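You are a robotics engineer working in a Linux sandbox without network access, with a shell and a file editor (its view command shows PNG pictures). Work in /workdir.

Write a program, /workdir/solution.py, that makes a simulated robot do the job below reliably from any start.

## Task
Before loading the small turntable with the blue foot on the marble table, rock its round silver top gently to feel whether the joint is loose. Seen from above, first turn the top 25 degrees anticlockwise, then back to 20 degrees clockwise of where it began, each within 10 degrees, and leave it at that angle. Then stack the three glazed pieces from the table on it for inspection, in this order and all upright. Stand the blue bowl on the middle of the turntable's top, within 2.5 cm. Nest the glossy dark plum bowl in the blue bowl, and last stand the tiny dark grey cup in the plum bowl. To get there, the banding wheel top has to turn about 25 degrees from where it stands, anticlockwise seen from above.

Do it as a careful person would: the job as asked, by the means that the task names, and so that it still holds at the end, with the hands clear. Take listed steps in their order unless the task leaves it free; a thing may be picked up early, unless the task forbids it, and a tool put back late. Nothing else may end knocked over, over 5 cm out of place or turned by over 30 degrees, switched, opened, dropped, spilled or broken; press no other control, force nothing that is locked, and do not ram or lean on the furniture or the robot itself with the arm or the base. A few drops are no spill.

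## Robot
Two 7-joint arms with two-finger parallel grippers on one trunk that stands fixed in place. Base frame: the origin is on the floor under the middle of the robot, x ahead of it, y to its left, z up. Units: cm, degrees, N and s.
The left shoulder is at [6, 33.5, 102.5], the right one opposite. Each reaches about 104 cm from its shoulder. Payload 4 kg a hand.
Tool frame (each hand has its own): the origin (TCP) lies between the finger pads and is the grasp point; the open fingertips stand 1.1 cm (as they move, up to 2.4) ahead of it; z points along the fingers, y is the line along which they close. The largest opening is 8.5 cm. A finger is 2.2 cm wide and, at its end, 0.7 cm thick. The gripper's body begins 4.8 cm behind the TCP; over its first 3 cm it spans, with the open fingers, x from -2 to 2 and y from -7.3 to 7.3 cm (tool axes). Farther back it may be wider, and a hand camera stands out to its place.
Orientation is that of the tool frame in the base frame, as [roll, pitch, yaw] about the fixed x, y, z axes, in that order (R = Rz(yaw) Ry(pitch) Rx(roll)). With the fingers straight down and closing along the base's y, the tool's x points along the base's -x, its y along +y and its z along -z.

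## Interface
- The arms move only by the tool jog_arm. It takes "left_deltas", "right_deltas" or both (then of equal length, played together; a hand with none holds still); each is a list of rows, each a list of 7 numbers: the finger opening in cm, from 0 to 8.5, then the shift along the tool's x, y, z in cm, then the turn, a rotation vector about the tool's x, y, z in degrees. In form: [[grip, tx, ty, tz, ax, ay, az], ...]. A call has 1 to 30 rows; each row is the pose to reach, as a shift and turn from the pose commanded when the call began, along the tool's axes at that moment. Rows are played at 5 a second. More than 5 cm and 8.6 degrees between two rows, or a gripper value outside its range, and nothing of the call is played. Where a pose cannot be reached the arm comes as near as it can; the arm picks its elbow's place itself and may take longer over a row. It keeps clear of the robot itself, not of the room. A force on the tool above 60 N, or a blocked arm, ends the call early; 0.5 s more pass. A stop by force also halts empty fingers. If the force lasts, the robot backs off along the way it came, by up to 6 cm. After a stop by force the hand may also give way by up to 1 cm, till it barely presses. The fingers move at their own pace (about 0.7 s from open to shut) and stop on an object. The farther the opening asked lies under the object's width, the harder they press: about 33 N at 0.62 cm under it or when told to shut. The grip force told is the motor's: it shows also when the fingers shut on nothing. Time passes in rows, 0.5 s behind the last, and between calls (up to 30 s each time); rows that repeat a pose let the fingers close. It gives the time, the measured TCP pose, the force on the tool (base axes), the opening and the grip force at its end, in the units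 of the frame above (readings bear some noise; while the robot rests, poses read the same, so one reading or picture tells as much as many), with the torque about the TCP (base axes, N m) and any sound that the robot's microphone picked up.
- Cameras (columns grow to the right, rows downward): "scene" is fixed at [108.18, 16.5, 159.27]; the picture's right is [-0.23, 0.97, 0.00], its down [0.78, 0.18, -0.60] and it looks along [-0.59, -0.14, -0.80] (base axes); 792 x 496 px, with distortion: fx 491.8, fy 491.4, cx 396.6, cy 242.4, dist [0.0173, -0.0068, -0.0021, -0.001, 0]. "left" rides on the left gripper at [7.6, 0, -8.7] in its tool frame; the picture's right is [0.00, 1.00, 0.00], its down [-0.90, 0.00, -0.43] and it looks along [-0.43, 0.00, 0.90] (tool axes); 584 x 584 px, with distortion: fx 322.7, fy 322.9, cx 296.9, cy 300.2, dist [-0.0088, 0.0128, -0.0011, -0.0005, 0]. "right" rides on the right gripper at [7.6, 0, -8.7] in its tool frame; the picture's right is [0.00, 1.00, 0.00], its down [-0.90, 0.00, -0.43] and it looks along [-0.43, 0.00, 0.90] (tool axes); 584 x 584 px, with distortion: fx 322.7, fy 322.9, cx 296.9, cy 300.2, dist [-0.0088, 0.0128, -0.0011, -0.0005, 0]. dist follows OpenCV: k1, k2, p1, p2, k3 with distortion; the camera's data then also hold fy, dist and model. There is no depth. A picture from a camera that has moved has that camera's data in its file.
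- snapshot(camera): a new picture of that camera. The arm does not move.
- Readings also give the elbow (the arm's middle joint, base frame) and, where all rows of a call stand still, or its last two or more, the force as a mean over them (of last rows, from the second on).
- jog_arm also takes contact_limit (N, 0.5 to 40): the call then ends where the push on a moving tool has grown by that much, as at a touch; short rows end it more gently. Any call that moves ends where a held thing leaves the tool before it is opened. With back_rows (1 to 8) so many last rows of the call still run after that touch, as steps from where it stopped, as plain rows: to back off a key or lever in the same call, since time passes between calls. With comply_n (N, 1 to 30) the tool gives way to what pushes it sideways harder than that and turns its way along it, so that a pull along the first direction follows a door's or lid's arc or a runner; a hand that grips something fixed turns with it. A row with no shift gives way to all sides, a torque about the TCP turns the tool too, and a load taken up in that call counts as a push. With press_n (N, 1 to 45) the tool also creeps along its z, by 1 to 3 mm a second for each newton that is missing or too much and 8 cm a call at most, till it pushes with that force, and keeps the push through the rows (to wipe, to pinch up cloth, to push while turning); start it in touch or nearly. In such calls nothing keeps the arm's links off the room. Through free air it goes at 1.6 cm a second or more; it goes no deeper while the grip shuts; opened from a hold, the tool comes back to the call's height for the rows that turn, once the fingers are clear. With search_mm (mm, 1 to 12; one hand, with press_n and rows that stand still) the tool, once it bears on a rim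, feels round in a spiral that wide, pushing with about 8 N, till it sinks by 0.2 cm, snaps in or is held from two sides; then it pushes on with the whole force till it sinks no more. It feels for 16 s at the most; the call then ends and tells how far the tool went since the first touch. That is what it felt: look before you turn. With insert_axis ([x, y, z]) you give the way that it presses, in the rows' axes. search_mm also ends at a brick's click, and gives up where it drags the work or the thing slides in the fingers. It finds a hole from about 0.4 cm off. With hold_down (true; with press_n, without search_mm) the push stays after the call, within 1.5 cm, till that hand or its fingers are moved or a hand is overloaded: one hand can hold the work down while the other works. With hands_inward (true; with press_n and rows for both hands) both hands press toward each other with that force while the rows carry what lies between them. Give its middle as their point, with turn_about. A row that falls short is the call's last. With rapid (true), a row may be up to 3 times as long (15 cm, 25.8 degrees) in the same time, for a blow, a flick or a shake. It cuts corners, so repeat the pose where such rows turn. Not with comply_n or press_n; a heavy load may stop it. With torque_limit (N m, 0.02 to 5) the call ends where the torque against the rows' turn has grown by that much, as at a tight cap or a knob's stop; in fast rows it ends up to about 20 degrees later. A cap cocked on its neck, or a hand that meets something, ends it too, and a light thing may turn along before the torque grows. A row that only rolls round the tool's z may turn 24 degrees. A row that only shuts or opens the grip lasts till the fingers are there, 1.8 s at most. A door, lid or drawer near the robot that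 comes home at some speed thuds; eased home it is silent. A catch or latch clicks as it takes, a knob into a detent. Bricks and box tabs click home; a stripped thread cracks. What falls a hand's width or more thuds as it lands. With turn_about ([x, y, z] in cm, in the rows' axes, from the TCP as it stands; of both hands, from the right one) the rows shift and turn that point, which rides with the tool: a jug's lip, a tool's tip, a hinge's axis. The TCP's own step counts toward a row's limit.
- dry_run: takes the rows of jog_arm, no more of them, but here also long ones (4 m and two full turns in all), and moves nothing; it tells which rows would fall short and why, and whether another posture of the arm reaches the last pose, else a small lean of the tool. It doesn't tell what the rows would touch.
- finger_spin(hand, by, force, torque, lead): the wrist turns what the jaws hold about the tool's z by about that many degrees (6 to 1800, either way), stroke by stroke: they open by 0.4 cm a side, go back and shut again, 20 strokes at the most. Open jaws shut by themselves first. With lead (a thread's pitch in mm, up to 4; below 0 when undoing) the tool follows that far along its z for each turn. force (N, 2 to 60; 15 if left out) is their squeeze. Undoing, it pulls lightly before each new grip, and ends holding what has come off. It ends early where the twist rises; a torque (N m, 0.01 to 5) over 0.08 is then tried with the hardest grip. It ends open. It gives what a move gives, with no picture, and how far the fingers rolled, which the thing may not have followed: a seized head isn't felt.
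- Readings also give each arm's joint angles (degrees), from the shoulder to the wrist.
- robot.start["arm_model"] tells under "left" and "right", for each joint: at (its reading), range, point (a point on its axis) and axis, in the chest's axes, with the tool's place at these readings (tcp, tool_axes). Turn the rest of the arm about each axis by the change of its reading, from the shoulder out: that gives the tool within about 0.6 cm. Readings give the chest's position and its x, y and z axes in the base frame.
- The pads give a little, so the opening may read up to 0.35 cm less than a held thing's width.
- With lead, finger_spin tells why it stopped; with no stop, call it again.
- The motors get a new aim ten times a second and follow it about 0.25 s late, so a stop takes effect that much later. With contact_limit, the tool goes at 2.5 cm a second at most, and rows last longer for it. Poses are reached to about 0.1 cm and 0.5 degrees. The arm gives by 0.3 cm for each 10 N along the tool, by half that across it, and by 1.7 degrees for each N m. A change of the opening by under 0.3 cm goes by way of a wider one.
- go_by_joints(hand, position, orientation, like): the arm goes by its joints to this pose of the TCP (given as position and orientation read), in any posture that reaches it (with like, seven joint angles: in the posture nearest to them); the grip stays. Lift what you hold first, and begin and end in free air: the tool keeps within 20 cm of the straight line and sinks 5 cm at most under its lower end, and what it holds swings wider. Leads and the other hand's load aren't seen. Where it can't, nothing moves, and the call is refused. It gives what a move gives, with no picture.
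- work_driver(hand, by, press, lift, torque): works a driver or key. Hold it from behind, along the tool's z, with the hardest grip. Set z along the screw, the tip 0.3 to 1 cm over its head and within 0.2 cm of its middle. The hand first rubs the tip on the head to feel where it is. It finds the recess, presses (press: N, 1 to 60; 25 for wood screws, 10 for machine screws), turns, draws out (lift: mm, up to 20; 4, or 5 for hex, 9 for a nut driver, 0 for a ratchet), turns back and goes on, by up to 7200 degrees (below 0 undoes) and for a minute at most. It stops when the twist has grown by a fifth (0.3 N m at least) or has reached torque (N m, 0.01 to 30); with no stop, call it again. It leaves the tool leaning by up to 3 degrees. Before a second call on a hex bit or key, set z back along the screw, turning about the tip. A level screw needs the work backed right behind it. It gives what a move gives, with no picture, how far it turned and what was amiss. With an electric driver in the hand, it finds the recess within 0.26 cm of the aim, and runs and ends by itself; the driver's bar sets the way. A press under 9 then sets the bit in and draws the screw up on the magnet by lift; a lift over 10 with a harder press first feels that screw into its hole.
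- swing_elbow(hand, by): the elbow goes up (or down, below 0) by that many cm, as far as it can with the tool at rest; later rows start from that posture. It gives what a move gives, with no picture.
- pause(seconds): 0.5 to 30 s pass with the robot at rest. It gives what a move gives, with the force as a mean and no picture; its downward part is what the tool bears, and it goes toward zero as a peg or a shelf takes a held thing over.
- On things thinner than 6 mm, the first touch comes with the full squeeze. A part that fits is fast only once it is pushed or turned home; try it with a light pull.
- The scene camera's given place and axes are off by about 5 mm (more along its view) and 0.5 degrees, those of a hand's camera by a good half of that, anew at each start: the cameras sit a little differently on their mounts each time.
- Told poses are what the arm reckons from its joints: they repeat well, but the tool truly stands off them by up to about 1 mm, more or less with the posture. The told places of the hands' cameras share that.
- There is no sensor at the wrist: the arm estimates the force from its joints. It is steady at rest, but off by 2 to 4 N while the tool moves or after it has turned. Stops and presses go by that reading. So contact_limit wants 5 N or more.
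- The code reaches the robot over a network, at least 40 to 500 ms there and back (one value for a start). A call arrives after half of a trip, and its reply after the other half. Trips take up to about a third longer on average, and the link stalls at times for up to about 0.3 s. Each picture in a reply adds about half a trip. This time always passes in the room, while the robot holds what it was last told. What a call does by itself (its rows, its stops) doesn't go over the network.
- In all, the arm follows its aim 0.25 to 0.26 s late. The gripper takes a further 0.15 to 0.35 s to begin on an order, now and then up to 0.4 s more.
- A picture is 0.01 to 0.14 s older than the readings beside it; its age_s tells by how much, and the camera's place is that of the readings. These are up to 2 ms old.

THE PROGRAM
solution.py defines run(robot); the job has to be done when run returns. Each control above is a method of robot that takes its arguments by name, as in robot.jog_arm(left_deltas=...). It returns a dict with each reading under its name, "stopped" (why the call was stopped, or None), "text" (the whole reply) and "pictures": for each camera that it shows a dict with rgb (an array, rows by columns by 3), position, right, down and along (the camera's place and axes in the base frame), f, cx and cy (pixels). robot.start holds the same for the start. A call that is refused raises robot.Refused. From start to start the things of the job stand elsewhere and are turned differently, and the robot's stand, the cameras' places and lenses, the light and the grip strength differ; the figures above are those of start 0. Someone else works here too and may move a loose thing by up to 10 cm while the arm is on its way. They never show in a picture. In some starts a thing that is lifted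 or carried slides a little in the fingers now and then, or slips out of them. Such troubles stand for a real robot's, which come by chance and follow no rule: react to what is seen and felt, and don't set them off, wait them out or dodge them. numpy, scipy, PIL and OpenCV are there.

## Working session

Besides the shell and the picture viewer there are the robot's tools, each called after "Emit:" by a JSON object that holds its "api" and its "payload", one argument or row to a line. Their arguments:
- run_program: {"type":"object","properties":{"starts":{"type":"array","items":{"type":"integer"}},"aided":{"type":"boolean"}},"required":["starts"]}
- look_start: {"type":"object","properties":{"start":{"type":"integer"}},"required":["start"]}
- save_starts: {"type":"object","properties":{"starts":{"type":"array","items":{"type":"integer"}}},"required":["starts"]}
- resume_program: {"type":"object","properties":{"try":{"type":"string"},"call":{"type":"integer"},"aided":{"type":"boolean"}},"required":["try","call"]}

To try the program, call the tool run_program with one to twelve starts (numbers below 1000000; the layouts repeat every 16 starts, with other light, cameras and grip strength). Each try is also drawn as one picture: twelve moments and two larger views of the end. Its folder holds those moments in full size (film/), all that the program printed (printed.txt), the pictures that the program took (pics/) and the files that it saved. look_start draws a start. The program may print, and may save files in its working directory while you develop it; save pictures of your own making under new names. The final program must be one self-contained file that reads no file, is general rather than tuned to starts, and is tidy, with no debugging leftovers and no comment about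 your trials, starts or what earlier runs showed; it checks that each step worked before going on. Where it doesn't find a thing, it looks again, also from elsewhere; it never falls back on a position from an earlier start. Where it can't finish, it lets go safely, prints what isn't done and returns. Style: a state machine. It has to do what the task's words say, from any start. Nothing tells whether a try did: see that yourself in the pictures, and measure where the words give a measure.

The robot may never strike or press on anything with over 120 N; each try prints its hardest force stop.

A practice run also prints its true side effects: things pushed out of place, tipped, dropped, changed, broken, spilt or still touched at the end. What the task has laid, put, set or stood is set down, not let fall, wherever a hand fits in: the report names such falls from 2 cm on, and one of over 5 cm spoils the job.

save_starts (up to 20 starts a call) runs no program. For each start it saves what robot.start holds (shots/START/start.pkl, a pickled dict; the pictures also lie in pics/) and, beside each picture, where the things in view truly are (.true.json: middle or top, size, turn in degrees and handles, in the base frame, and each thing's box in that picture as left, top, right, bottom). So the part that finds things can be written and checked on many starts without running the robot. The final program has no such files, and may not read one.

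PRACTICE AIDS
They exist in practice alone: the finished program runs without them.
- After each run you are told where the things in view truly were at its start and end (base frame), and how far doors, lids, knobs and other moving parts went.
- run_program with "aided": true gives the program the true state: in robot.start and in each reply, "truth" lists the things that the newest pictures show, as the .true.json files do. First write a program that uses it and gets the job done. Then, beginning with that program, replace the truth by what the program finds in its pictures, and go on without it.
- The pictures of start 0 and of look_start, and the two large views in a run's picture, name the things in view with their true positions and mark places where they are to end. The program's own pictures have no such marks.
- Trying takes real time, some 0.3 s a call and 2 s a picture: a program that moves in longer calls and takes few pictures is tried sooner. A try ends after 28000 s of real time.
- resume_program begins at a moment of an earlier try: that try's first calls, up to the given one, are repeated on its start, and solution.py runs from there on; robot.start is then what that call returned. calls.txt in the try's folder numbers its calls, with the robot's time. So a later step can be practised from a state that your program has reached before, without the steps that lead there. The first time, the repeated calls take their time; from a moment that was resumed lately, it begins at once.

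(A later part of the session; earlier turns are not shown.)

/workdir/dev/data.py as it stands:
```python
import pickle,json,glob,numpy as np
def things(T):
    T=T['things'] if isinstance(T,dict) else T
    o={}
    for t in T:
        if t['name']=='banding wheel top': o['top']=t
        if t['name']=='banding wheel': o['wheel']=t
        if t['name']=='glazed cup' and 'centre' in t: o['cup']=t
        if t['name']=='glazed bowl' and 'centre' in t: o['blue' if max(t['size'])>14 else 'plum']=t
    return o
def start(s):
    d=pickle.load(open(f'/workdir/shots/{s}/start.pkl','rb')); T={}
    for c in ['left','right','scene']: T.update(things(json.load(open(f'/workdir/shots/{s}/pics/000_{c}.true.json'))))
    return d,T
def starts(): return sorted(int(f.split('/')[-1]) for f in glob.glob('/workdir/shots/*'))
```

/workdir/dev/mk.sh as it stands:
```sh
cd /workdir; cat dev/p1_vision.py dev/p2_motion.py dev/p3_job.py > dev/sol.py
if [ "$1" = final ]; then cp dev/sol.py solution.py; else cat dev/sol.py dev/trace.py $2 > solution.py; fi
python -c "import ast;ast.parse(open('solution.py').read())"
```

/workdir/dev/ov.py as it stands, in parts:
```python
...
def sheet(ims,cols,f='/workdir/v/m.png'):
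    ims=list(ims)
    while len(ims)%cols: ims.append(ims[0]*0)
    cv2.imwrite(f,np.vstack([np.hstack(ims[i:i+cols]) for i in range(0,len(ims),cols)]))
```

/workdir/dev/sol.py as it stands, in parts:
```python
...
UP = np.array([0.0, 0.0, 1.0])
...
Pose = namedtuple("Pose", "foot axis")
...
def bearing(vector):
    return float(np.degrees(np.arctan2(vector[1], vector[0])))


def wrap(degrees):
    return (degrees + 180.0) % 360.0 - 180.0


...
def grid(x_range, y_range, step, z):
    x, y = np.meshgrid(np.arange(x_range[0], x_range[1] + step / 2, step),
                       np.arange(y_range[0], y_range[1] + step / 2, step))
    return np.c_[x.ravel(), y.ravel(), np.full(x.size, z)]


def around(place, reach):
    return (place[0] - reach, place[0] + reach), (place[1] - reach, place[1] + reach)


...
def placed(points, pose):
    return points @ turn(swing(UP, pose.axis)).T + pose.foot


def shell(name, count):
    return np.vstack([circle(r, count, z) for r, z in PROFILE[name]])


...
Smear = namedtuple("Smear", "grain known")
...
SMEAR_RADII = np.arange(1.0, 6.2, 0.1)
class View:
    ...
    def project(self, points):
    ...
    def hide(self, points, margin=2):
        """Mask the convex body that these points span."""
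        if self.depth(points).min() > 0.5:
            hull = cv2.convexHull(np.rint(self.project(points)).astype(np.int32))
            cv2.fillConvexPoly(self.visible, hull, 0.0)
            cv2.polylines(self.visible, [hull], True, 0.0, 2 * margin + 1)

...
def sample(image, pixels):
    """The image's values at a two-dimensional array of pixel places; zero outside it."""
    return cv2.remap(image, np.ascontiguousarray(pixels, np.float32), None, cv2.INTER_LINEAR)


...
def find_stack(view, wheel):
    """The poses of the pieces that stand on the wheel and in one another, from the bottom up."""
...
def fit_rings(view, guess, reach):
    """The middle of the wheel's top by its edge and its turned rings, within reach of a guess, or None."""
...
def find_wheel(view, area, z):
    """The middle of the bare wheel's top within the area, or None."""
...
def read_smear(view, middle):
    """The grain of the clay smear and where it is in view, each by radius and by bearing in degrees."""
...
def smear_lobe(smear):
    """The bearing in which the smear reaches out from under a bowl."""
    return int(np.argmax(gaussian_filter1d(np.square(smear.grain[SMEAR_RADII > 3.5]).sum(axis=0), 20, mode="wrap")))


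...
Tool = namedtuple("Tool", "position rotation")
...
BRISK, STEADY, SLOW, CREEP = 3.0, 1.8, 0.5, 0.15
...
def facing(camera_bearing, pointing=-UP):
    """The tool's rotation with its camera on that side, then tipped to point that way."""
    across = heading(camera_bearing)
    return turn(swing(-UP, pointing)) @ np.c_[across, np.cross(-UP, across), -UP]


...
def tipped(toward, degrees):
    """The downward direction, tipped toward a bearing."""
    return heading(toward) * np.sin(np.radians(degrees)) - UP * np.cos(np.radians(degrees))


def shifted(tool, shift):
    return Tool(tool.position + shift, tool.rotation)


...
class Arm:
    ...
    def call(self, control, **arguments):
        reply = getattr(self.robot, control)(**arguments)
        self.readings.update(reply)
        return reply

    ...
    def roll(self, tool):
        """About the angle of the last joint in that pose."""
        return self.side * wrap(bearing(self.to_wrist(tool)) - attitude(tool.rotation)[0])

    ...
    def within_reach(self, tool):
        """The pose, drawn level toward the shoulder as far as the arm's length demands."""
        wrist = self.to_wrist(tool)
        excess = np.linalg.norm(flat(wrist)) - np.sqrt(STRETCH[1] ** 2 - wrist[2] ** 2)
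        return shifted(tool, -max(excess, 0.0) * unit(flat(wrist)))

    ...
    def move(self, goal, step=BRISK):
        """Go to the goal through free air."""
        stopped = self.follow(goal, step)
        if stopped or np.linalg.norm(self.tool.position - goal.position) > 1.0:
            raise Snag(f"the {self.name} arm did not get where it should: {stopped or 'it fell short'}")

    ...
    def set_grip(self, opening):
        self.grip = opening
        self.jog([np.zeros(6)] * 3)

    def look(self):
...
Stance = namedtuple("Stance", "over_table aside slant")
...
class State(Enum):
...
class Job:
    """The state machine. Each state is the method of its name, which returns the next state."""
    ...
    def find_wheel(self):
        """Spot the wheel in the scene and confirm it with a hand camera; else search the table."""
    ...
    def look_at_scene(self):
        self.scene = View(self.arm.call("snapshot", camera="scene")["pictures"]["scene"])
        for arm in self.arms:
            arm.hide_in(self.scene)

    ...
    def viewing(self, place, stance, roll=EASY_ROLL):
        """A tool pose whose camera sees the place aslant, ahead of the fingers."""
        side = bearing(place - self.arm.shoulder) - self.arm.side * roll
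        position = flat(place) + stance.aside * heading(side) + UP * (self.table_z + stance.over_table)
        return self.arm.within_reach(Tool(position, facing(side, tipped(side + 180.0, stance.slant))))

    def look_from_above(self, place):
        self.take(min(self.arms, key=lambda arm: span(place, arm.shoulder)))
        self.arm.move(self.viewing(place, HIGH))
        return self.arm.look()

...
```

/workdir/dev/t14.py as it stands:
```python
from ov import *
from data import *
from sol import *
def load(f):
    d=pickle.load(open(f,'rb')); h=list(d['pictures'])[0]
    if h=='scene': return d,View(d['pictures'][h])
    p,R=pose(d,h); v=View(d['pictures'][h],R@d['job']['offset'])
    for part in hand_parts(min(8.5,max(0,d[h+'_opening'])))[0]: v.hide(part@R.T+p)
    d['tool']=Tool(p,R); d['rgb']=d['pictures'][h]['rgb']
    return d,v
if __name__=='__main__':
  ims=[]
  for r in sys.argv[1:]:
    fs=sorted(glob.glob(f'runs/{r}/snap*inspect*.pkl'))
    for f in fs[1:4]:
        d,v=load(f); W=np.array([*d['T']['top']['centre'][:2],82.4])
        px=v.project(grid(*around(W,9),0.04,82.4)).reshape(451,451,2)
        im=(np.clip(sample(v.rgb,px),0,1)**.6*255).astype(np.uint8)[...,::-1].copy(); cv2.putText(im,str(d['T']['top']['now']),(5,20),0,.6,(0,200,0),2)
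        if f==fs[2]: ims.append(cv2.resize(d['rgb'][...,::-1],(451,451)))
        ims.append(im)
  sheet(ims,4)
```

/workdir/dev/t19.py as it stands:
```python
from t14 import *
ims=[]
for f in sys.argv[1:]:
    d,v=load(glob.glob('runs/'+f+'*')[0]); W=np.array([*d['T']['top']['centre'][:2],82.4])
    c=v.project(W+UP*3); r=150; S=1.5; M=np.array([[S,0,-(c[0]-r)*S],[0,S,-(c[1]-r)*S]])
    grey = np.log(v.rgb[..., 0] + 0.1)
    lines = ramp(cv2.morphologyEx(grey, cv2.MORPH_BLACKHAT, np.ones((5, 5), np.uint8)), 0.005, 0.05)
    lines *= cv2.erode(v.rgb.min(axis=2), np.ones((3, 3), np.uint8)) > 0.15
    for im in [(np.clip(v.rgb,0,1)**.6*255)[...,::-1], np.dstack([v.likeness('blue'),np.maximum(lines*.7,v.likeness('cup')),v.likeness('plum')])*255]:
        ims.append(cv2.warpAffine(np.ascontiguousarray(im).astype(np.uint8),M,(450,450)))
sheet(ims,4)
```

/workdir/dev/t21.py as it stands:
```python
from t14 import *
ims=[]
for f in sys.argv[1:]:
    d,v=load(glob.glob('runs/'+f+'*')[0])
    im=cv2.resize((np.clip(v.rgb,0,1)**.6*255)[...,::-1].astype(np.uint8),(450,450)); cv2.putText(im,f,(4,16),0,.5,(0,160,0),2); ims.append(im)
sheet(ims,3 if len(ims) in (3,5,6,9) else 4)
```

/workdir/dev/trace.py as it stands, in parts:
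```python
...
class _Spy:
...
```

View /workdir/runs/014_start211/film.png

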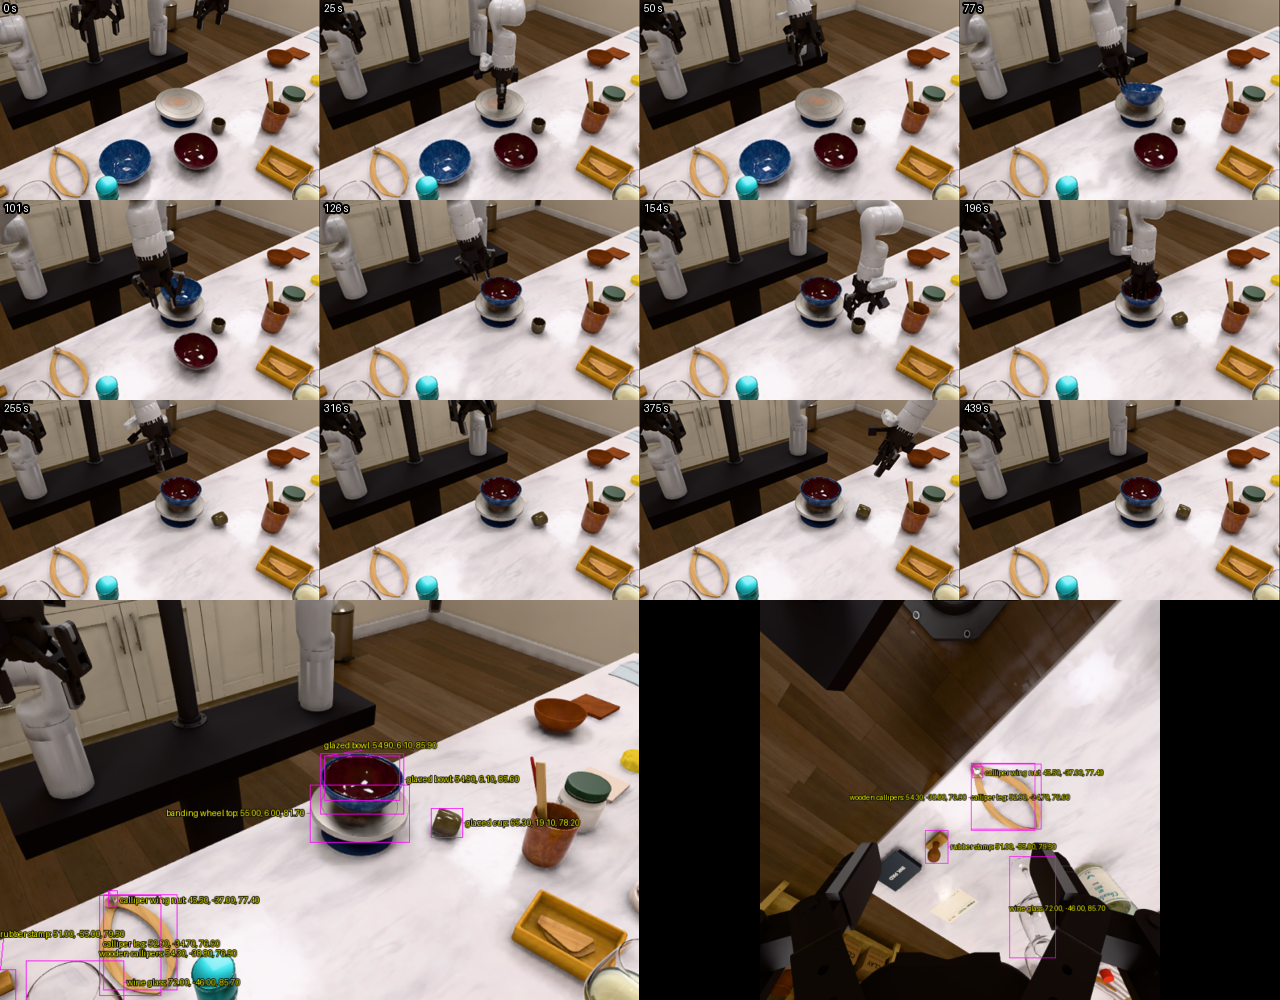

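```bash
cd /workdir && grep -E "^  (97|99|100|101|102|110|114) " runs/014_start211/log.txt | cut -c1-110; sed -n '/^  157 /,/^  172 /p' runs/014_start211/log.txt | cut -c1-215; grep -n read_wheel runs/014_start211/log.txt runs/014_start214/log.txt| cut -c1-110; python - <<'E'
import pickle,glob
d=pickle.load(open(glob.glob('shots/0/start.pkl')[0],'rb'))
m=d['arm_model']['left']; print([j['range'] for j in (m['joints'] if 'joints' in m else m)])
E
grep -h -B3 -A1 "SNAG" runs/011_start14/log.txt runs/012_start19/log.txt | cut -c1-220
```

```text
  97 jog_ l t=178.5 P=[54.81,6.03,95.29] o=2.47 F=[4.1,-0.3,-1.2] J6,7=[77.8,105.2] 
  99 jog_ l t=184.7 P=[54.82,5.89,86.05] o=2.47 F=[-1.0,1.7,-0.8] J6,7=[65.5,101.5] stopped in row 19 (left ha
  100 jog_ l t=191.3 P=[54.9,5.83,86.05] o=2.47 F=[0.3,3.6,8.0] J6,7=[70.0,154.4] top=74.4 blue=([55.2,6.1,85.
  101 jog_ l t=196.3 P=[54.99,5.8,86.05] o=2.47 F=[-0.5,0.6,7.2] J6,7=[68.3,134.4] top=97.4 blue=([55.1,6.1,85
  102 jog_ l t=201.3 P=[54.89,5.81,86.04] o=2.47 F=[1.3,2.8,4.0] J6,7=[64.7,108.1] top=127.8 blue=([55.0,6.2,8
  110 jog_ l t=239.8 P=[54.9,5.86,86.99] o=2.47 F=[-1.2,-0.5,-0.6] J6,7=[64.2,-154.9] 
  114 jog_ l t=254.6 P=[49.97,2.48,97.97] o=8.47 F=[0.8,1.3,-0.6] J6,7=[71.2,80.8] 
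  157 jog_ l t=323.0 P=[67.67,17.46,95.53] o=7.01 F=[-1.5,1.5,-2.1] J6,7=[84.6,84.4] 
  158 jog_ l t=325.4 P=[67.21,15.52,84.58] o=7.01 F=[-1.5,1.2,-1.2] J6,7=[69.0,82.9] 
  159 snap l t=325.4 
    > follow_piece True cup@[67.55 14.23 78.3 ] lean 0.0 err [ 0.25 -0.17  0.1 ] true 83
PICK_UP cup
  160 jog_ l t=329.2 P=[67.52,14.35,79.61] o=7.01 F=[-0.4,-0.7,0.0] J6,7=[64.3,82.3] 
  161 snap l t=329.2 
    > follow_piece True cup@[67.32 14.35 78.3 ] lean 0.0 err [ 0.02 -0.05  0.1 ] true 83
  162 jog_ l t=331.1 P=[67.62,14.32,79.72] o=4.75 F=[-0.3,-0.2,0.9] J6,7=[64.3,82.3] cup=([67.6,14.3,78.2],-14.0,83) 
  163 jog_ l t=332.9 P=[67.61,14.36,81.68] o=4.03 F=[0.4,-0.4,0.4] J6,7=[66.5,82.3] cup=([67.8,15.3,78.6],-14.0,72) 
CARRY cup
  164 snap l t=332.9 
    > read_hold [-0.6   0.28  4.28] cup@[67.3  14.29 79.66] lean 0.1 err [-0.5  -1.01  1.06] true 72
  165 jog_ l t=336.1 P=[67.63,14.33,97.09] o=4.03 F=[1.2,0.5,-2.7] J6,7=[87.8,82.2] cup=([67.8,15.3,94.0],-15.0,72) 
  166 jog_ l t=338.2 P=[61.3,9.99,97.02] o=3.79 F=[-1.8,-1.7,0.1] J6,7=[82.6,89.5] top=165.0 blue=([54.9,6.1,85.6],-119.0,0) plum=([54.9,6.1,85.9],-120.0,0) cup=([67.1,20.0,78.8],-34.0,46) stopped in row 8 (left han
!! SNAG carry Snag('the left arm did not get where it should: stopped in row 8 (left hand): the held thing left the tool; the commanded pose is now the measured one')
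RECOVER cup
  167 jog_ l t=339.8 P=[61.35,10.13,97.01] o=5.81 F=[-1.7,-1.2,-0.8] J6,7=[82.7,89.4] cup=([65.3,19.1,78.2],-54.0,83) 
INSPECT cup
  168 jog_ l t=342.4 P=[50.08,2.57,98.03] o=8.52 F=[0.3,0.0,1.1] J6,7=[72.4,80.7] 
  169 snap l t=342.4 
    > read_wheel [54.93  5.97 82.4 ] angle None true 75.0 blue@[54.74  6.09 85.55] lean 0.0 err [-0.16 -0.01 -0.05] true 0 | plum@[54.83  5.9  86.03] lean 2.7 err [-0.07 -0.2   0.13] true 0
  170 jog_ l t=343.9 P=[48.4,1.41,93.97] o=8.52 F=[1.3,-2.9,0.3] J6,7=[69.4,62.6] 
  171 snap l t=343.9 
    > read_wheel [54.99  5.91 82.4 ] angle None true 75.0 blue@[54.74  6.09 85.55] lean 0.0 err [-0.16 -0.01 -0.05] true 0 | plum@[54.83  5.9  86.03] lean 2.7 err [-0.07 -0.2   0.13] true 0
  172 jog_ l t=346.5 P=[51.98,0.65,98.04] o=8.47 F=[0.1,-2.9,-1.2] J6,7=[86.1,63.5] 
runs/014_start211/log.txt:10:    > read_wheel [54.96  6.01 82.4 ] angle 0.0 true 0.0 
runs/014_start211/log.txt:21:    > read_wheel [54.93  5.98 82.4 ] angle 25.0 true 24.6 
runs/014_start211/log.txt:32:    > read_wheel [54.94  6.01 82.4 ] angle -21.0 true -20.4 
runs/014_start211/log.txt:69:    > read_wheel [54.94  6.01 82.4 ] angle None true 41.5 blue@[54.95  6.23 85.55
runs/014_start211/log.txt:72:    > read_wheel [54.92  5.95 82.4 ] angle None true 41.5 blue@[54.95  6.23 85.55
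runs/014_start211/log.txt:75:    > read_wheel [54.89  6.01 82.4 ] angle None true 41.5 blue@[54.95  6.23 85.55
runs/014_start211/log.txt:111:    > read_wheel [54.88  5.95 82.4 ] angle None true 41.8 blue@[54.79  6.14 85.5
runs/014_start211/log.txt:114:    > read_wheel [54.91  5.92 82.4 ] angle None true 41.8 blue@[54.79  6.14 85.5
runs/014_start211/log.txt:117:    > read_wheel [54.88  6.   82.4 ] angle None true 41.8 blue@[54.79  6.14 85.5
runs/014_start211/log.txt:149:    > read_wheel [54.94  5.94 82.4 ] angle 42.0 true 41.8 blue@[54.83  6.13 85.5
runs/014_start211/log.txt:171:    > read_wheel [54.95  5.93 82.4 ] angle None true 77.0 blue@[54.74  6.06 85.5
runs/014_start211/log.txt:174:    > read_wheel [54.96  5.9  82.4 ] angle None true 77.0 blue@[54.74  6.06 85.5
runs/014_start211/log.txt:177:    > read_wheel [54.99  5.96 82.4 ] angle None true 77.0 blue@[54.74  6.06 85.5
runs/014_start211/log.txt:243:    > read_wheel [54.93  5.97 82.4 ] angle None true 75.0 blue@[54.74  6.09 85.5
runs/014_start211/log.txt:246:    > read_wheel [54.99  5.91 82.4 ] angle None true 75.0 blue@[54.74  6.09 85.5
runs/014_start211/log.txt:249:    > read_wheel [54.96  5.97 82.4 ] angle None true 75.0 blue@[54.74  6.09 85.5
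runs/014_start214/log.txt:10:    > read_wheel [54.89 -3.97 82.4 ] angle 0.0 true 0.0 
runs/014_start214/log.txt:21:    > read_wheel [54.87 -3.96 82.4 ] angle 27.0 true 26.7 
runs/014_start214/log.txt:32:    > read_wheel [54.88 -4.   82.4 ] angle -21.0 true -20.4 
runs/014_start214/log.txt:68:    > read_wheel [54.91 -4.05 82.4 ] angle -22.0 true -20.4 blue@[54.48 -4.43 85.
runs/014_start214/log.txt:104:    > read_wheel [54.92 -4.02 82.4 ] angle -22.0 true -20.5 blue@[54.47 -4.44 85
runs/014_start214/log.txt:143:    > read_wheel [55.07 -4.08 82.4 ] angle None true -20.5 blue@[54.62 -4.5  85.
runs/014_start214/log.txt:146:    > read_wheel [55.04 -4.04 82.4 ] angle None true -20.5 blue@[54.62 -4.5  85.
runs/014_start214/log.txt:149:    > read_wheel [55.12 -3.98 82.4 ] angle None true -20.5 blue@[54.62 -4.5  85.
    > read_hold [0.63 5.   7.72] blue@[ 59.7  -24.82  81.48] lean 1.4 err [-0.    0.18  0.18] true 2
  36 jog_ r t=75.9 P=[53.39,-22.02,91.14] o=0.0 F=[0.7,1.2,0.5] J6,7=[58.5,15.7] blue=([52.0,-20.5,79.8],173.0,14) 
  37 jog_ r t=76.9 P=[53.47,-21.71,91.08] o=0.0 F=[-1.3,1.1,-0.4] J6,7=[58.4,17.0] blue=([51.7,-23.6,80.1],146.0,25) stopped in row 2 (right hand): the held thing left the tool; the commanded pose is now the
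!! SNAG carry Snag('the right arm did not get where it should: stopped in row 2 (right hand): the held thing left the tool; the commanded pose is now the measured one')
RECOVER blue
--
  35 snap r t=72.5 
    > read_hold [-0.02  4.93  7.92] blue@[ 64.81 -22.96  81.24] lean 0.6 err [-0.19  0.14  0.04] true 1
  36 jog_ r t=74.8 P=[57.98,-23.36,91.27] o=0.0 F=[-2.4,-0.5,0.8] J6,7=[41.4,57.2] blue=([60.0,-23.3,79.1],177.0,0) stopped in row 6 (right hand): the held thing left the tool; the commanded pose is now the
!! SNAG carry Snag('the right arm did not get where it should: stopped in row 6 (right hand): the held thing left the tool; the commanded pose is now the measured one')
RECOVER blueTraceback (most recent call last):
  File "<stdin>", line 3, in <module>
TypeError: string indices must be integers, not 'str'
```

```bash
cd /workdir && ls runs/014_start211/ | sed -n '25,70p' | tr '\n' ' '; python dev/t21.py 014_start211/snap{122,130,136,140,146,152,156,159}
```

```text
snap058_right_pickup-plum.pkl snap061_right_carry-plum.pkl snap064_right_setdown-plum.pkl snap066_right_setdown-plum.pkl snap072_right_inspect-blue.pkl snap074_right_inspect-cup.pkl snap076_right_inspect-cup.pkl snap077_scene_findpiece-cup.pkl snap080_left_findpiece-cup.pkl snap084_left_approach-cup.pkl snap086_left_pickup-cup.pkl snap089_left_carry-cup.pkl snap096_left_inspect-blue.pkl snap115_left_inspect-blue.pkl snap117_left_inspect-cup.pkl snap119_left_inspect-cup.pkl snap120_scene_findpiece-cup.pkl snap122_left_findpiece-cup.pkl snap124_left_findpiece-cup.pkl snap126_left_findpiece-cup.pkl snap128_left_findpiece-cup.pkl snap130_left_findpiece-cup.pkl snap133_right_findpiece-cup.pkl snap136_left_findpiece-cup.pkl snap140_left_approach-cup.pkl snap143_scene_findpiece-cup.pkl snap146_left_findpiece-cup.pkl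 snap148_left_findpiece-cup.pkl snap150_left_findpiece-cup.pkl snap152_left_findpiece-cup.pkl snap154_left_findpiece-cup.pkl snap156_left_findpiece-cup.pkl snap159_left_approach-cup.pkl snap161_left_pickup-cup.pkl snap164_left_carry-cup.pkl snap169_left_inspect-blue.pkl snap171_left_inspect-cup.pkl snap173_left_inspect-cup.pkl snap174_scene_findpiece-cup.pkl snap176_left_findpiece-cup.pkl snap179_left_approach-cup.pkl snap182_scene_findpiece-cup.pkl snap184_left_findpiece-cup.pkl snap187_left_approach-cup.pkl snap190_scene_findpiece-cup.pkl snap192_left_findpiece-cup.pkl 
```

```bash
cd /workdir && sed -n '33,69p' runs/014_start211/log.txt | cut -c1-215
```

```text
FIND_PIECE blue
  24 snap s t=50.2 
  25 jog_ l t=54.5 P=[40.04,35.95,110.05] o=8.52 F=[0.4,-1.6,-0.8] J6,7=[83.8,136.0] 
  26 jog_ r t=57.3 P=[57.61,-20.46,110.0] o=8.52 F=[-0.8,-0.2,1.8] J6,7=[75.1,119.7] 
  27 snap r t=57.3 
APPROACH blue
    > grasp right 4.0 cam 100 tip 16 inward 10 roll 90 stretch 45.5 fit True room 13.9 risk 0.0000 0.1s blue@[ 64.95 -23.    79.15] lean 0.0 err [-0.05 -0.    0.05] true 0
  28 jog_ r t=60.6 P=[53.73,-25.09,97.84] o=4.03 F=[-2.3,0.4,-0.4] J6,7=[46.3,78.8] 
  29 jog_ r t=63.0 P=[56.8,-24.28,87.15] o=4.03 F=[-3.3,0.8,1.9] J6,7=[30.6,72.0] 
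  30 snap r t=63.0 
    > follow_piece True blue@[ 64.8  -22.88  79.15] lean 0.0 err [-0.2   0.12  0.05] true 0
PICK_UP blue
  31 jog_ r t=66.6 P=[57.94,-24.06,82.37] o=4.03 F=[-0.4,0.3,-2.1] J6,7=[24.2,69.2] 
  32 snap r t=66.6 
    > follow_piece True blue@[ 64.72 -22.89  79.15] lean 0.0 err [-0.28  0.11  0.05] true 0
  33 jog_ r t=68.5 P=[57.93,-24.03,82.36] o=0.53 F=[-1.3,2.7,-1.0] J6,7=[25.0,70.0] blue=([64.9,-23.6,79.2],175.0,1) 
  34 jog_ r t=70.3 P=[57.91,-24.08,84.39] o=0.53 F=[-1.6,0.1,-6.8] J6,7=[27.4,70.7] blue=([64.9,-23.7,81.2],174.0,1) 
CARRY blue
  35 snap r t=70.3 blue=([64.9,-23.7,81.3],174.0,1) 
    > read_hold [-0.63  4.91  8.07] blue@[ 64.84 -23.53  81.15] lean 0.9 err [-0.06  0.17 -0.15] true 1
  36 jog_ r t=72.3 P=[57.92,-24.06,91.32] o=0.67 F=[-1.2,0.0,-6.4] J6,7=[38.8,74.8] blue=([63.9,-23.7,84.2],176.0,21) 
  37 jog_ r t=77.1 P=[49.93,1.1,91.28] o=0.41 F=[1.0,0.6,-4.0] J6,7=[43.7,82.9] top=130.9 blue=([56.7,4.6,87.0],-152.0,23) 
SET_DOWN blue
  38 snap r t=77.1 top=131.1 blue=([56.8,4.6,87.0],-153.0,23) 
    > read_hold [-3.74  4.41  8.38] blue@[56.3   4.53 87.34] lean 21.9 err [-0.5  -0.07  0.34] true 23
    > read_seat True [54.85  6.1  82.4 ]
  39 jog_ r t=79.5 P=[49.5,1.43,91.16] o=0.41 F=[1.9,2.1,-3.4] J6,7=[42.0,99.3] blue=([55.2,6.3,86.7],-154.0,3) 
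  40 snap r t=79.5 
    > read_hold [-3.93  4.55  8.76] blue@[55.01  6.29 86.75] lean 2.7 err [-0.19 -0.01  0.05] true 3
  41 jog_ r t=81.3 P=[49.53,1.28,90.38] o=0.41 F=[-2.3,-2.0,0.6] J6,7=[44.4,99.5] top=131.5 blue=([55.1,6.1,85.6],-154.0,1) 
  42 jog_ r t=82.9 P=[49.44,1.31,90.28] o=4.01 F=[-2.1,-1.4,0.4] J6,7=[44.3,99.5] blue=([55.0,6.2,85.6],-153.0,0) 
  43 jog_ r t=85.3 P=[49.77,-0.13,92.94] o=4.01 F=[-0.9,-2.1,0.8] J6,7=[48.3,100.5] 
  44 jog_ r t=86.5 P=[50.01,-2.38,97.03] o=4.01 F=[-3.1,0.4,-1.4] J6,7=[54.6,102.0] 
INSPECT plum
  45 jog_ r t=90.5 P=[49.31,4.19,97.98] o=8.47 F=[0.8,-3.9,-0.1] J6,7=[59.0,122.9] 
  46 snap r t=90.5 
    > read_wheel [54.94  6.01 82.4 ] angle None true 41.5 blue@[54.95  6.23 85.55] lean 0.0 err [-0.05  0.03 -0.05] true 0
```

View /workdir/v/m.png

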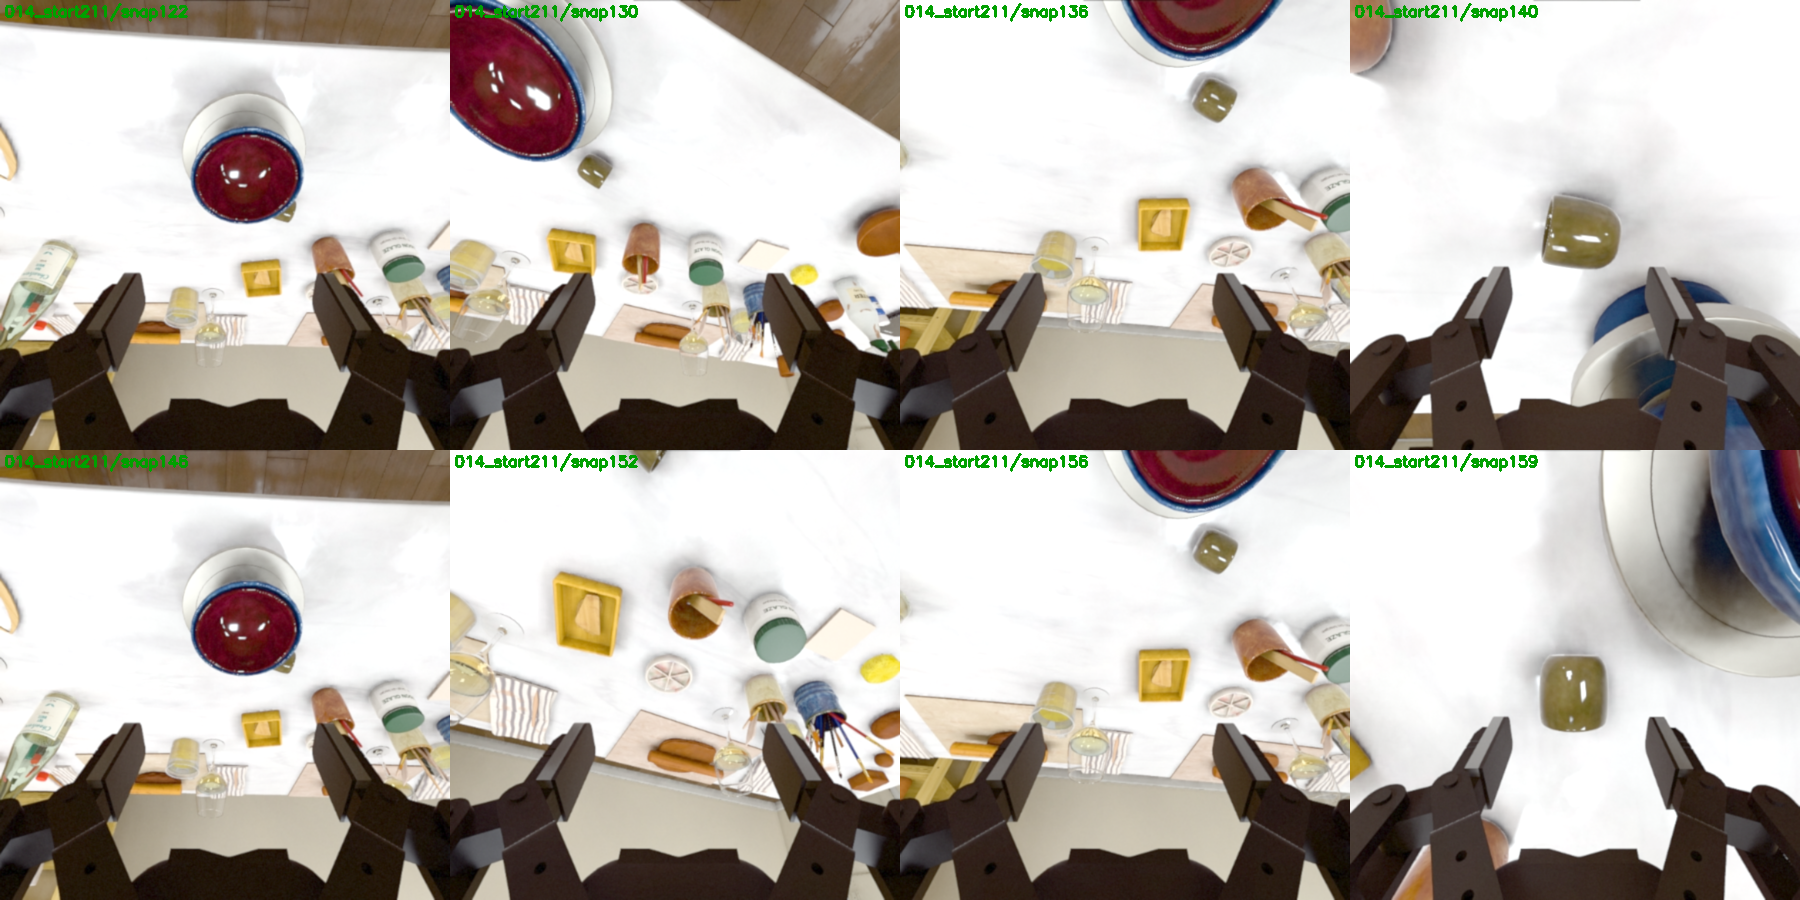

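```bash
cd /workdir && cat > dev/slides.py <<'E'
import sys,re,glob,numpy as np
for r in sorted(sum([glob.glob(f'/workdir/runs/{a}*') for a in sys.argv[1:]],[]),key=lambda s:(s.split('_')[0],int(s.split('start')[1]))):
    st={}; state=['','']; last=None; k=0
    for l in open(r+'/log.txt'):
        if re.match('[A-Z_]+ ',l): state=l.split(); k=0
        m=re.match(r'  (\d+) jog_ . t=(\S+) P=(\S+) o=(\S+)',l)
        for n,v in re.findall(r' (blue|plum|cup)=(\(.*?\))',l): st[n]=eval(v)
        if m and state[0] in('PICK_UP','CARRY','SET_DOWN'):
            k+=1; n=state[1]; P=np.array(eval(m[3])); o=float(m[4]); cur=(P[2]-st[n][0][2],st[n][2],o,P[2])
            if last and (state[0]=='CARRY' or state[0]=='PICK_UP' and k==3 or state[0]=='SET_DOWN' and k==1) and (abs(cur[0]-last[0])>.5 or cur[1]-last[1]>2) and abs(last[2]-4)>.1 and last[2]<6:
                print(r.split('/')[-1],n,state[0],k,'#'+m[1],f'sank {cur[0]-last[0]:.1f} tilt {last[1]}>{cur[1]} o {last[2]}>{o} z {last[3]}>{cur[3]}')
            last=cur
        elif m: last=None
E
python dev/slides.py 009 010 011 012 014; python dev/t19.py 014_start214/snap{07,09}[0-9]_*insp 2>&1 | tail -1; ls runs/014_start214/*insp*
```

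```text
009_start0 cup PICK_UP 3 #78 sank 1.2 tilt 0>0 o 4.68>4.61 z 79.72>81.74
009_start2 blue CARRY 2 #45 sank 0.7 tilt 2>4 o 0.41>0.41 z 91.23>91.33
009_start11 cup CARRY 2 #111 sank 0.1 tilt 0>10 o 4.68>4.68 z 97.04>97.12
011_start4 blue CARRY 2 #37 sank 0.5 tilt 1>4 o 0.52>0.36 z 91.35>91.44
011_start4 plum CARRY 2 #67 sank 0.8 tilt 4>0 o 0.36>0.4 z 97.54>97.93
011_start6 plum CARRY 2 #58 sank 0.6 tilt 2>3 o 0.36>0.4 z 98.34>98.33
011_start8 plum CARRY 2 #71 sank 0.9 tilt 8>1 o 0.39>0.39 z 96.83>97.77
011_start13 blue CARRY 2 #38 sank 0.6 tilt 6>1 o 0.56>0.56 z 90.86>91.28
011_start14 blue CARRY 1 #36 sank 8.2 tilt 2>14 o 0.44>0.0 z 84.41>91.14
011_start14 blue CARRY 2 #37 sank -0.4 tilt 14>25 o 0.0>0.0 z 91.14>91.08
011_start14 plum PICK_UP 3 #77 sank 1.9 tilt 4>10 o 0.81>0.83 z 82.87>84.82
011_start14 plum CARRY 2 #80 sank -1.3 tilt 10>1 o 0.83>0.83 z 99.54>98.31
012_start19 blue CARRY 1 #36 sank 9.0 tilt 1>0 o 0.71>0.0 z 84.37>91.27
012_start21 cup CARRY 1 #89 sank 0.9 tilt 0>1 o 4.73>4.73 z 81.75>96.31
012_start24 blue CARRY 2 #37 sank 0.8 tilt 2>1 o 0.36>0.4 z 91.24>91.37
012_start24 plum CARRY 2 #59 sank 1.1 tilt 4>3 o 0.4>0.4 z 97.37>97.65
012_start27 blue CARRY 2 #37 sank 1.0 tilt 3>4 o 0.39>0.39 z 91.53>91.57
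014_start211 blue CARRY 1 #36 sank 3.9 tilt 1>21 o 0.53>0.67 z 84.39>91.32
014_start211 blue CARRY 2 #37 sank -2.8 tilt 21>23 o 0.67>0.41 z 91.32>91.28
014_start211 cup CARRY 1 #90 sank 15.3 tilt 0>83 o 4.63>3.84 z 81.79>94.95
014_start211 cup PICK_UP 3 #163 sank 1.6 tilt 83>72 o 4.75>4.03 z 79.72>81.68
014_start213 plum CARRY 2 #58 sank 0.6 tilt 1>3 o 0.36>0.4 z 98.28>98.31
014_start219 blue CARRY 2 #37 sank 0.9 tilt 2>1 o 0.36>0.36 z 91.36>91.28
014_start219 plum CARRY 2 #68 sank 0.1 tilt 1>4 o 0.72>0.51 z 98.22>97.95
IndexError: list index out of range
runs/014_start214/snap007_right_inspect-blue.pkl
runs/014_start214/snap015_right_inspect-blue.pkl
runs/014_start214/snap023_right_inspect-blue.pkl
runs/014_start214/snap045_right_inspect-blue.pkl
runs/014_start214/snap067_right_inspect-blue.pkl
runs/014_start214/snap092_left_inspect-blue.pkl
runs/014_start214/snap094_left_inspect-None.pkl
runs/014_start214/snap096_left_inspect-None.pkl
```

```bash
cd /workdir && cat > dev/t28.py <<'E'
from t14 import *
np.set_printoptions(precision=2,suppress=True,linewidth=200)
def smear_of(f):
    d,v=load(f); W=np.array([*d['T']['top']['centre'][:2],82.4])
    for name,pose in find_stack(v,W).items(): v.hide(placed(shell(name,36),pose),margin=3)
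    m=fit_rings(v,W,1.5)
    return d,v,m,(None if m is None else read_smear(v,m))
def match(before,now):
    def overlap(a, b): return np.fft.irfft(SMEAR_RADII @ (np.conj(np.fft.rfft(a, axis=1)) * np.fft.rfft(b, axis=1)))
    (a, a_known), (b, b_known) = before, now
    m = overlap(a, b) / np.sqrt(np.abs(overlap(a * a, b_known) * overlap(a_known, b * b)) + 1e-9)
    best = int(np.argmax(m)); return wrap(best),round(m[best],2),round(m[abs(wrap(np.arange(360) - best)) > 8].max(),2)
if __name__=='__main__':
  ims=[]
  for r in sys.argv[1:]:
    fs=sorted(glob.glob(f'runs/{r}/snap*inspect*.pkl')); first=None
    for f in fs[:1]+fs[3:10]:
        d,v,m,s=smear_of(f); first=first or s
        print(f[-32:],d['T']['top']['now']-90,match(first,s),'cam-lobe',round(wrap(bearing(v.place-m)-smear_lobe(first)-d['T']['top']['now']+90)))
        px=v.project(grid(*around(m,9),0.05,82.4)).reshape(361,361,2)
        ims.append((np.clip(sample(v.rgb,px),0,1)**.8*255*(.5+.5*sample(v.visible,px))[...,None]).astype(np.uint8)[...,::-1].copy())
  sheet(ims,4)
E
python dev/t28.py 014_start214 014_start211
```

```text
4/snap007_right_inspect-blue.pkl 0.0 (0.0, np.float64(1.0), np.float64(0.15)) cam-lobe -59
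4/snap045_right_inspect-blue.pkl -20.400000000000006 (-22.0, np.float64(0.62), np.float64(0.26)) cam-lobe -25
4/snap067_right_inspect-blue.pkl -20.5 (-22.0, np.float64(0.53), np.float64(0.24)) cam-lobe -24
14/snap092_left_inspect-blue.pkl -20.5 (-23.0, np.float64(0.46), np.float64(0.28)) cam-lobe -1
14/snap094_left_inspect-None.pkl -20.5 (-23.0, np.float64(0.52), np.float64(0.21)) cam-lobe 0
14/snap096_left_inspect-None.pkl -20.5 (-23.0, np.float64(0.4), np.float64(0.26)) cam-lobe 24
11/snap007_left_inspect-blue.pkl 0.0 (0.0, np.float64(1.0), np.float64(0.15)) cam-lobe -49
1/snap046_right_inspect-blue.pkl 41.5 (-83.0, np.float64(0.17), np.float64(0.15)) cam-lobe -80
1/snap048_right_inspect-plum.pkl 41.5 (43.0, np.float64(0.41), np.float64(0.19)) cam-lobe -79
1/snap050_right_inspect-plum.pkl 41.5 (-158.0, np.float64(0.24), np.float64(0.21)) cam-lobe -104
1/snap072_right_inspect-blue.pkl 41.80000000000001 (-1.0, np.float64(0.19), np.float64(0.17)) cam-lobe -80
11/snap074_right_inspect-cup.pkl 41.80000000000001 (43.0, np.float64(0.42), np.float64(0.16)) cam-lobe -79
11/snap076_right_inspect-cup.pkl 41.80000000000001 (-53.0, np.float64(0.27), np.float64(0.2)) cam-lobe -104
11/snap096_left_inspect-blue.pkl 41.80000000000001 (42.0, np.float64(0.56), np.float64(0.25)) cam-lobe -62
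```

View /workdir/v/m.png

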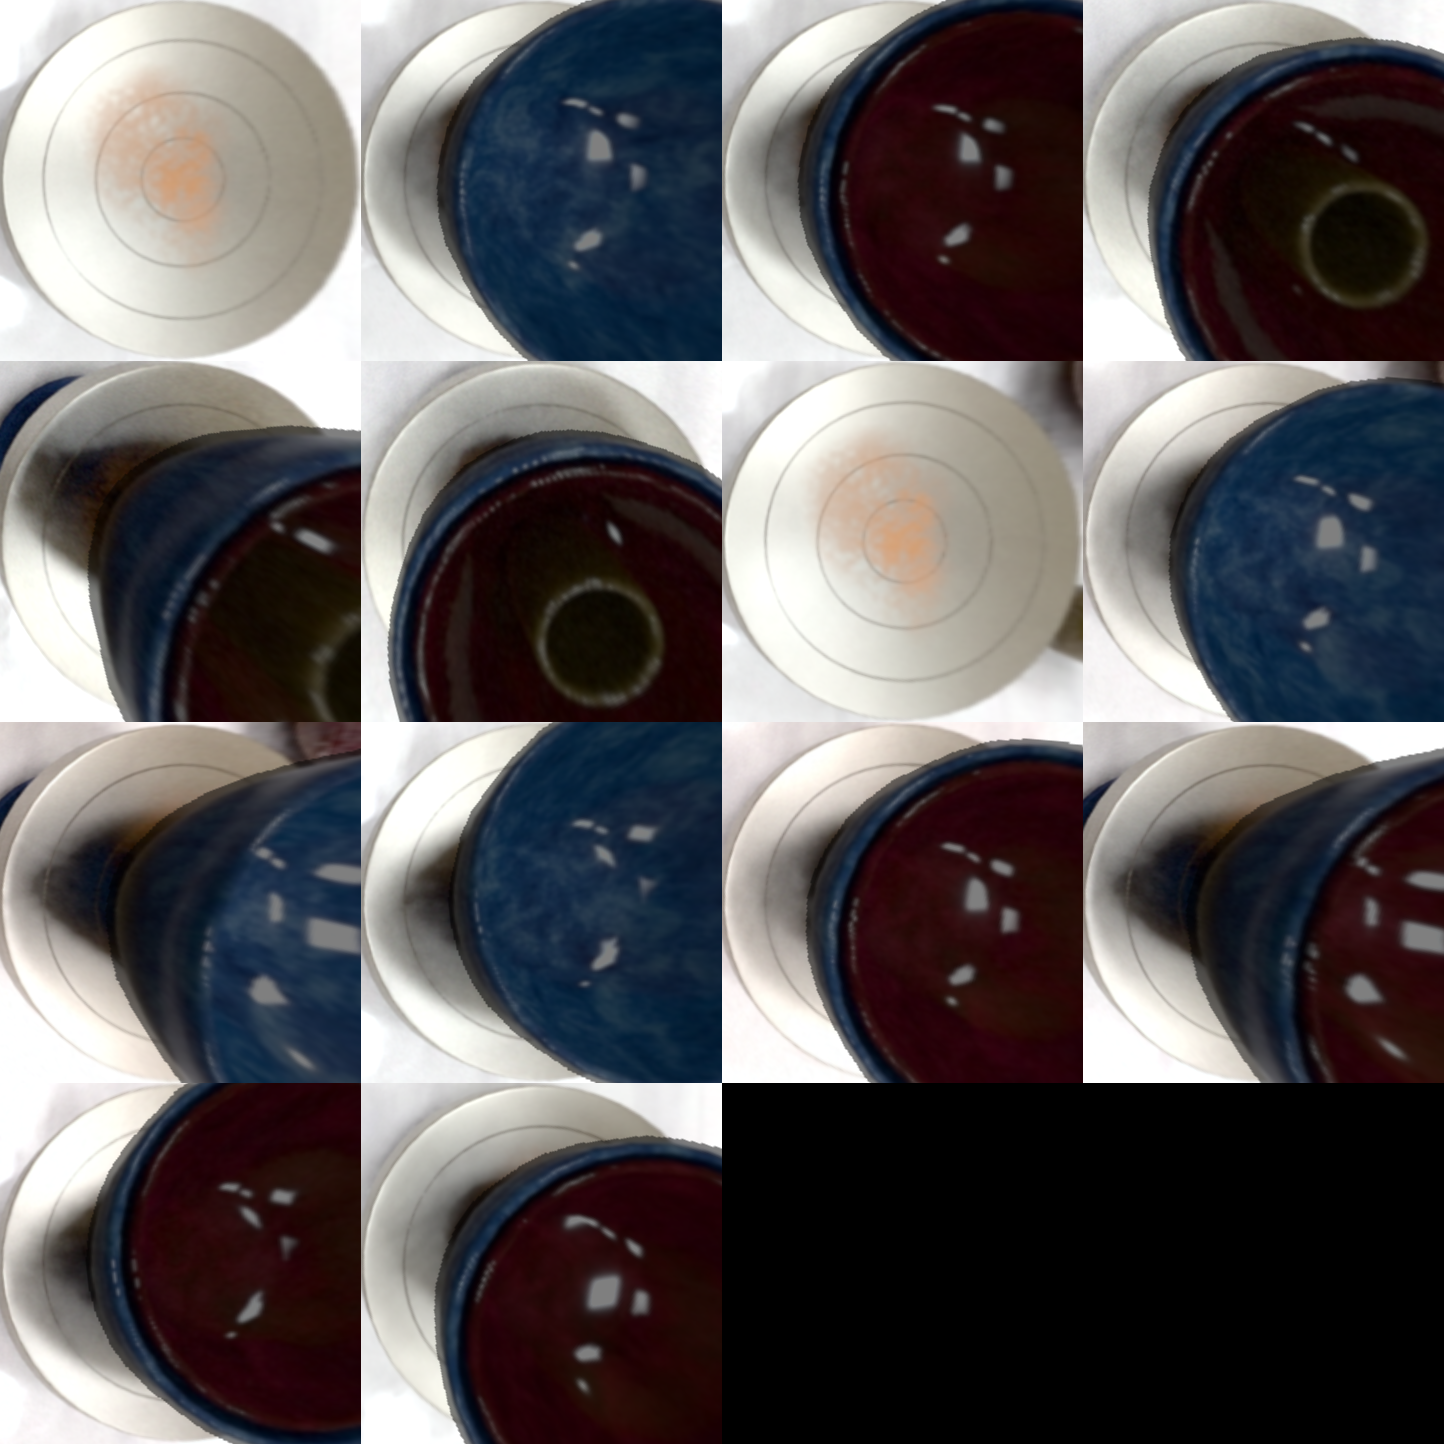

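```bash
cd /workdir && cat > dev/t29.py <<'E'
from t28 import *
from multiprocessing import Pool
def one(r):
    fs=sorted(glob.glob(f'{r}/snap*inspect*.pkl')); first=None; out=[]
    for f in fs[:1]+fs[3:]:
        d,v,m,s=smear_of(f)
        if s is None: print('norings',f); continue
        if first is None: first=s; continue
        a,p,q=match(first,s); out.append((abs(wrap(a-d['T']['top']['now']+90))<5,p,q,wrap(a-d['T']['top']['now']+90)))
        for k in (0,3,-3,6):
            a,p,q=match(Smear(np.roll(first.grain[:,::-1],k,0),first.known[:,::-1]),s); out.append((False,p,q,0))
    return out
if __name__=='__main__':
    A=np.array(sum(Pool(4).map(one,sum([glob.glob(f'runs/{a}*') for a in sys.argv[1:]],[])),[]),float); np.save('dev/sm.npy',A)
    for ok in (1,0):
        a=A[A[:,0]==ok]; P=[0,2,5,25,50] if ok else [50,90,98,99.5,100]
        print(ok,len(a),'peak',np.percentile(a[:,1],P),'diff',np.percentile(a[:,1]-a[:,2],P),'ratio',np.percentile(a[:,1]/a[:,2],P))
    print('err',np.percentile(A[A[:,0]==1,3],[0,10,50,90,100]))
E
python dev/t29.py 011 012 014; python - <<'E'
import pickle
d=pickle.load(open('shots/0/start.pkl','rb'))
print(d['arm_model']['left']['range'])
E
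```

```text
1 120 peak [0.35 0.4  0.46 0.66 0.72] diff [0.07 0.13 0.25 0.38 0.46] ratio [1.23 1.49 1.86 2.38 2.71]
0 530 peak [0.28 0.39 0.44 0.47 0.49] diff [0.03 0.1  0.16 0.19 0.2 ] ratio [1.15 1.43 1.67 1.79 2.  ]
err [-3.2  -2.41 -1.35 -0.5   1.5 ]
[[-175.0, 175.0], [-126.0, 126.0], [-175.0, 175.0], [2.0, 145.0], [-175.0, 175.0], [-117.0, 117.0], [-175.0, 175.0]]
```

```bash
cd /workdir && python - <<'E'
import pickle,glob
d=pickle.load(open(glob.glob('runs/014_start211/snap140*')[0],'rb'))
print(d['T']['cup'])
E
cat > dev/e6.py <<'E'
def run(robot):
    j = Job(_Spy(robot)); _J[:] = [j, 'x']
    rng = np.random.default_rng(int(abs(robot.start['left_position'][0]) * 100))
    j.find_wheel(); j.stack = {'blue': Pose(j.wheel, UP), 'plum': Pose(j.wheel + UP * .6, UP)}
    s = State.FIND_PIECE
    for _ in range(9):
        s = getattr(j, s.name.lower())()
        if j.held: break
    arm = j.arm
    arm.move(arm.within_reach(shifted(arm.tool, UP * 14)), STEADY)
    P = j.wheel + [rng.uniform(-4, 4), rng.uniform(24, 30), 0]; P[2] = 83.5
    b = rng.uniform(-160, -60)
    R = facing(b, tipped(rng.uniform(-120, 120), 55))
    arm.move(Tool(P + UP * 10, R), STEADY); arm.move(Tool(P + UP * 1.5, R), STEADY); arm.set_grip(8.5); j.held = None
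    arm.move(Tool(P + UP * 14, R)); arm.call('pause', seconds=2)
    _J[1] = 'lying'; j.look_at_scene(); j.look_from_above(P)
    c = np.array(_T['cup']['centre'])
    for st in (Stance(20., 3., 15.),):
        for roll in (150, 75, -75):
            arm.move(j.viewing(c, st, roll)); arm.look()
E
bash dev/mk.sh dev dev/e6.py
```

```text
{'name': 'glazed cup', 'centre': [67.3, 14.4, 78.2], 'size': [4.8, 4.6, 4.6], 'yaw': -13.0, 'tilt': 83, 'foot_top_z': [75.7, 80.7]}
```

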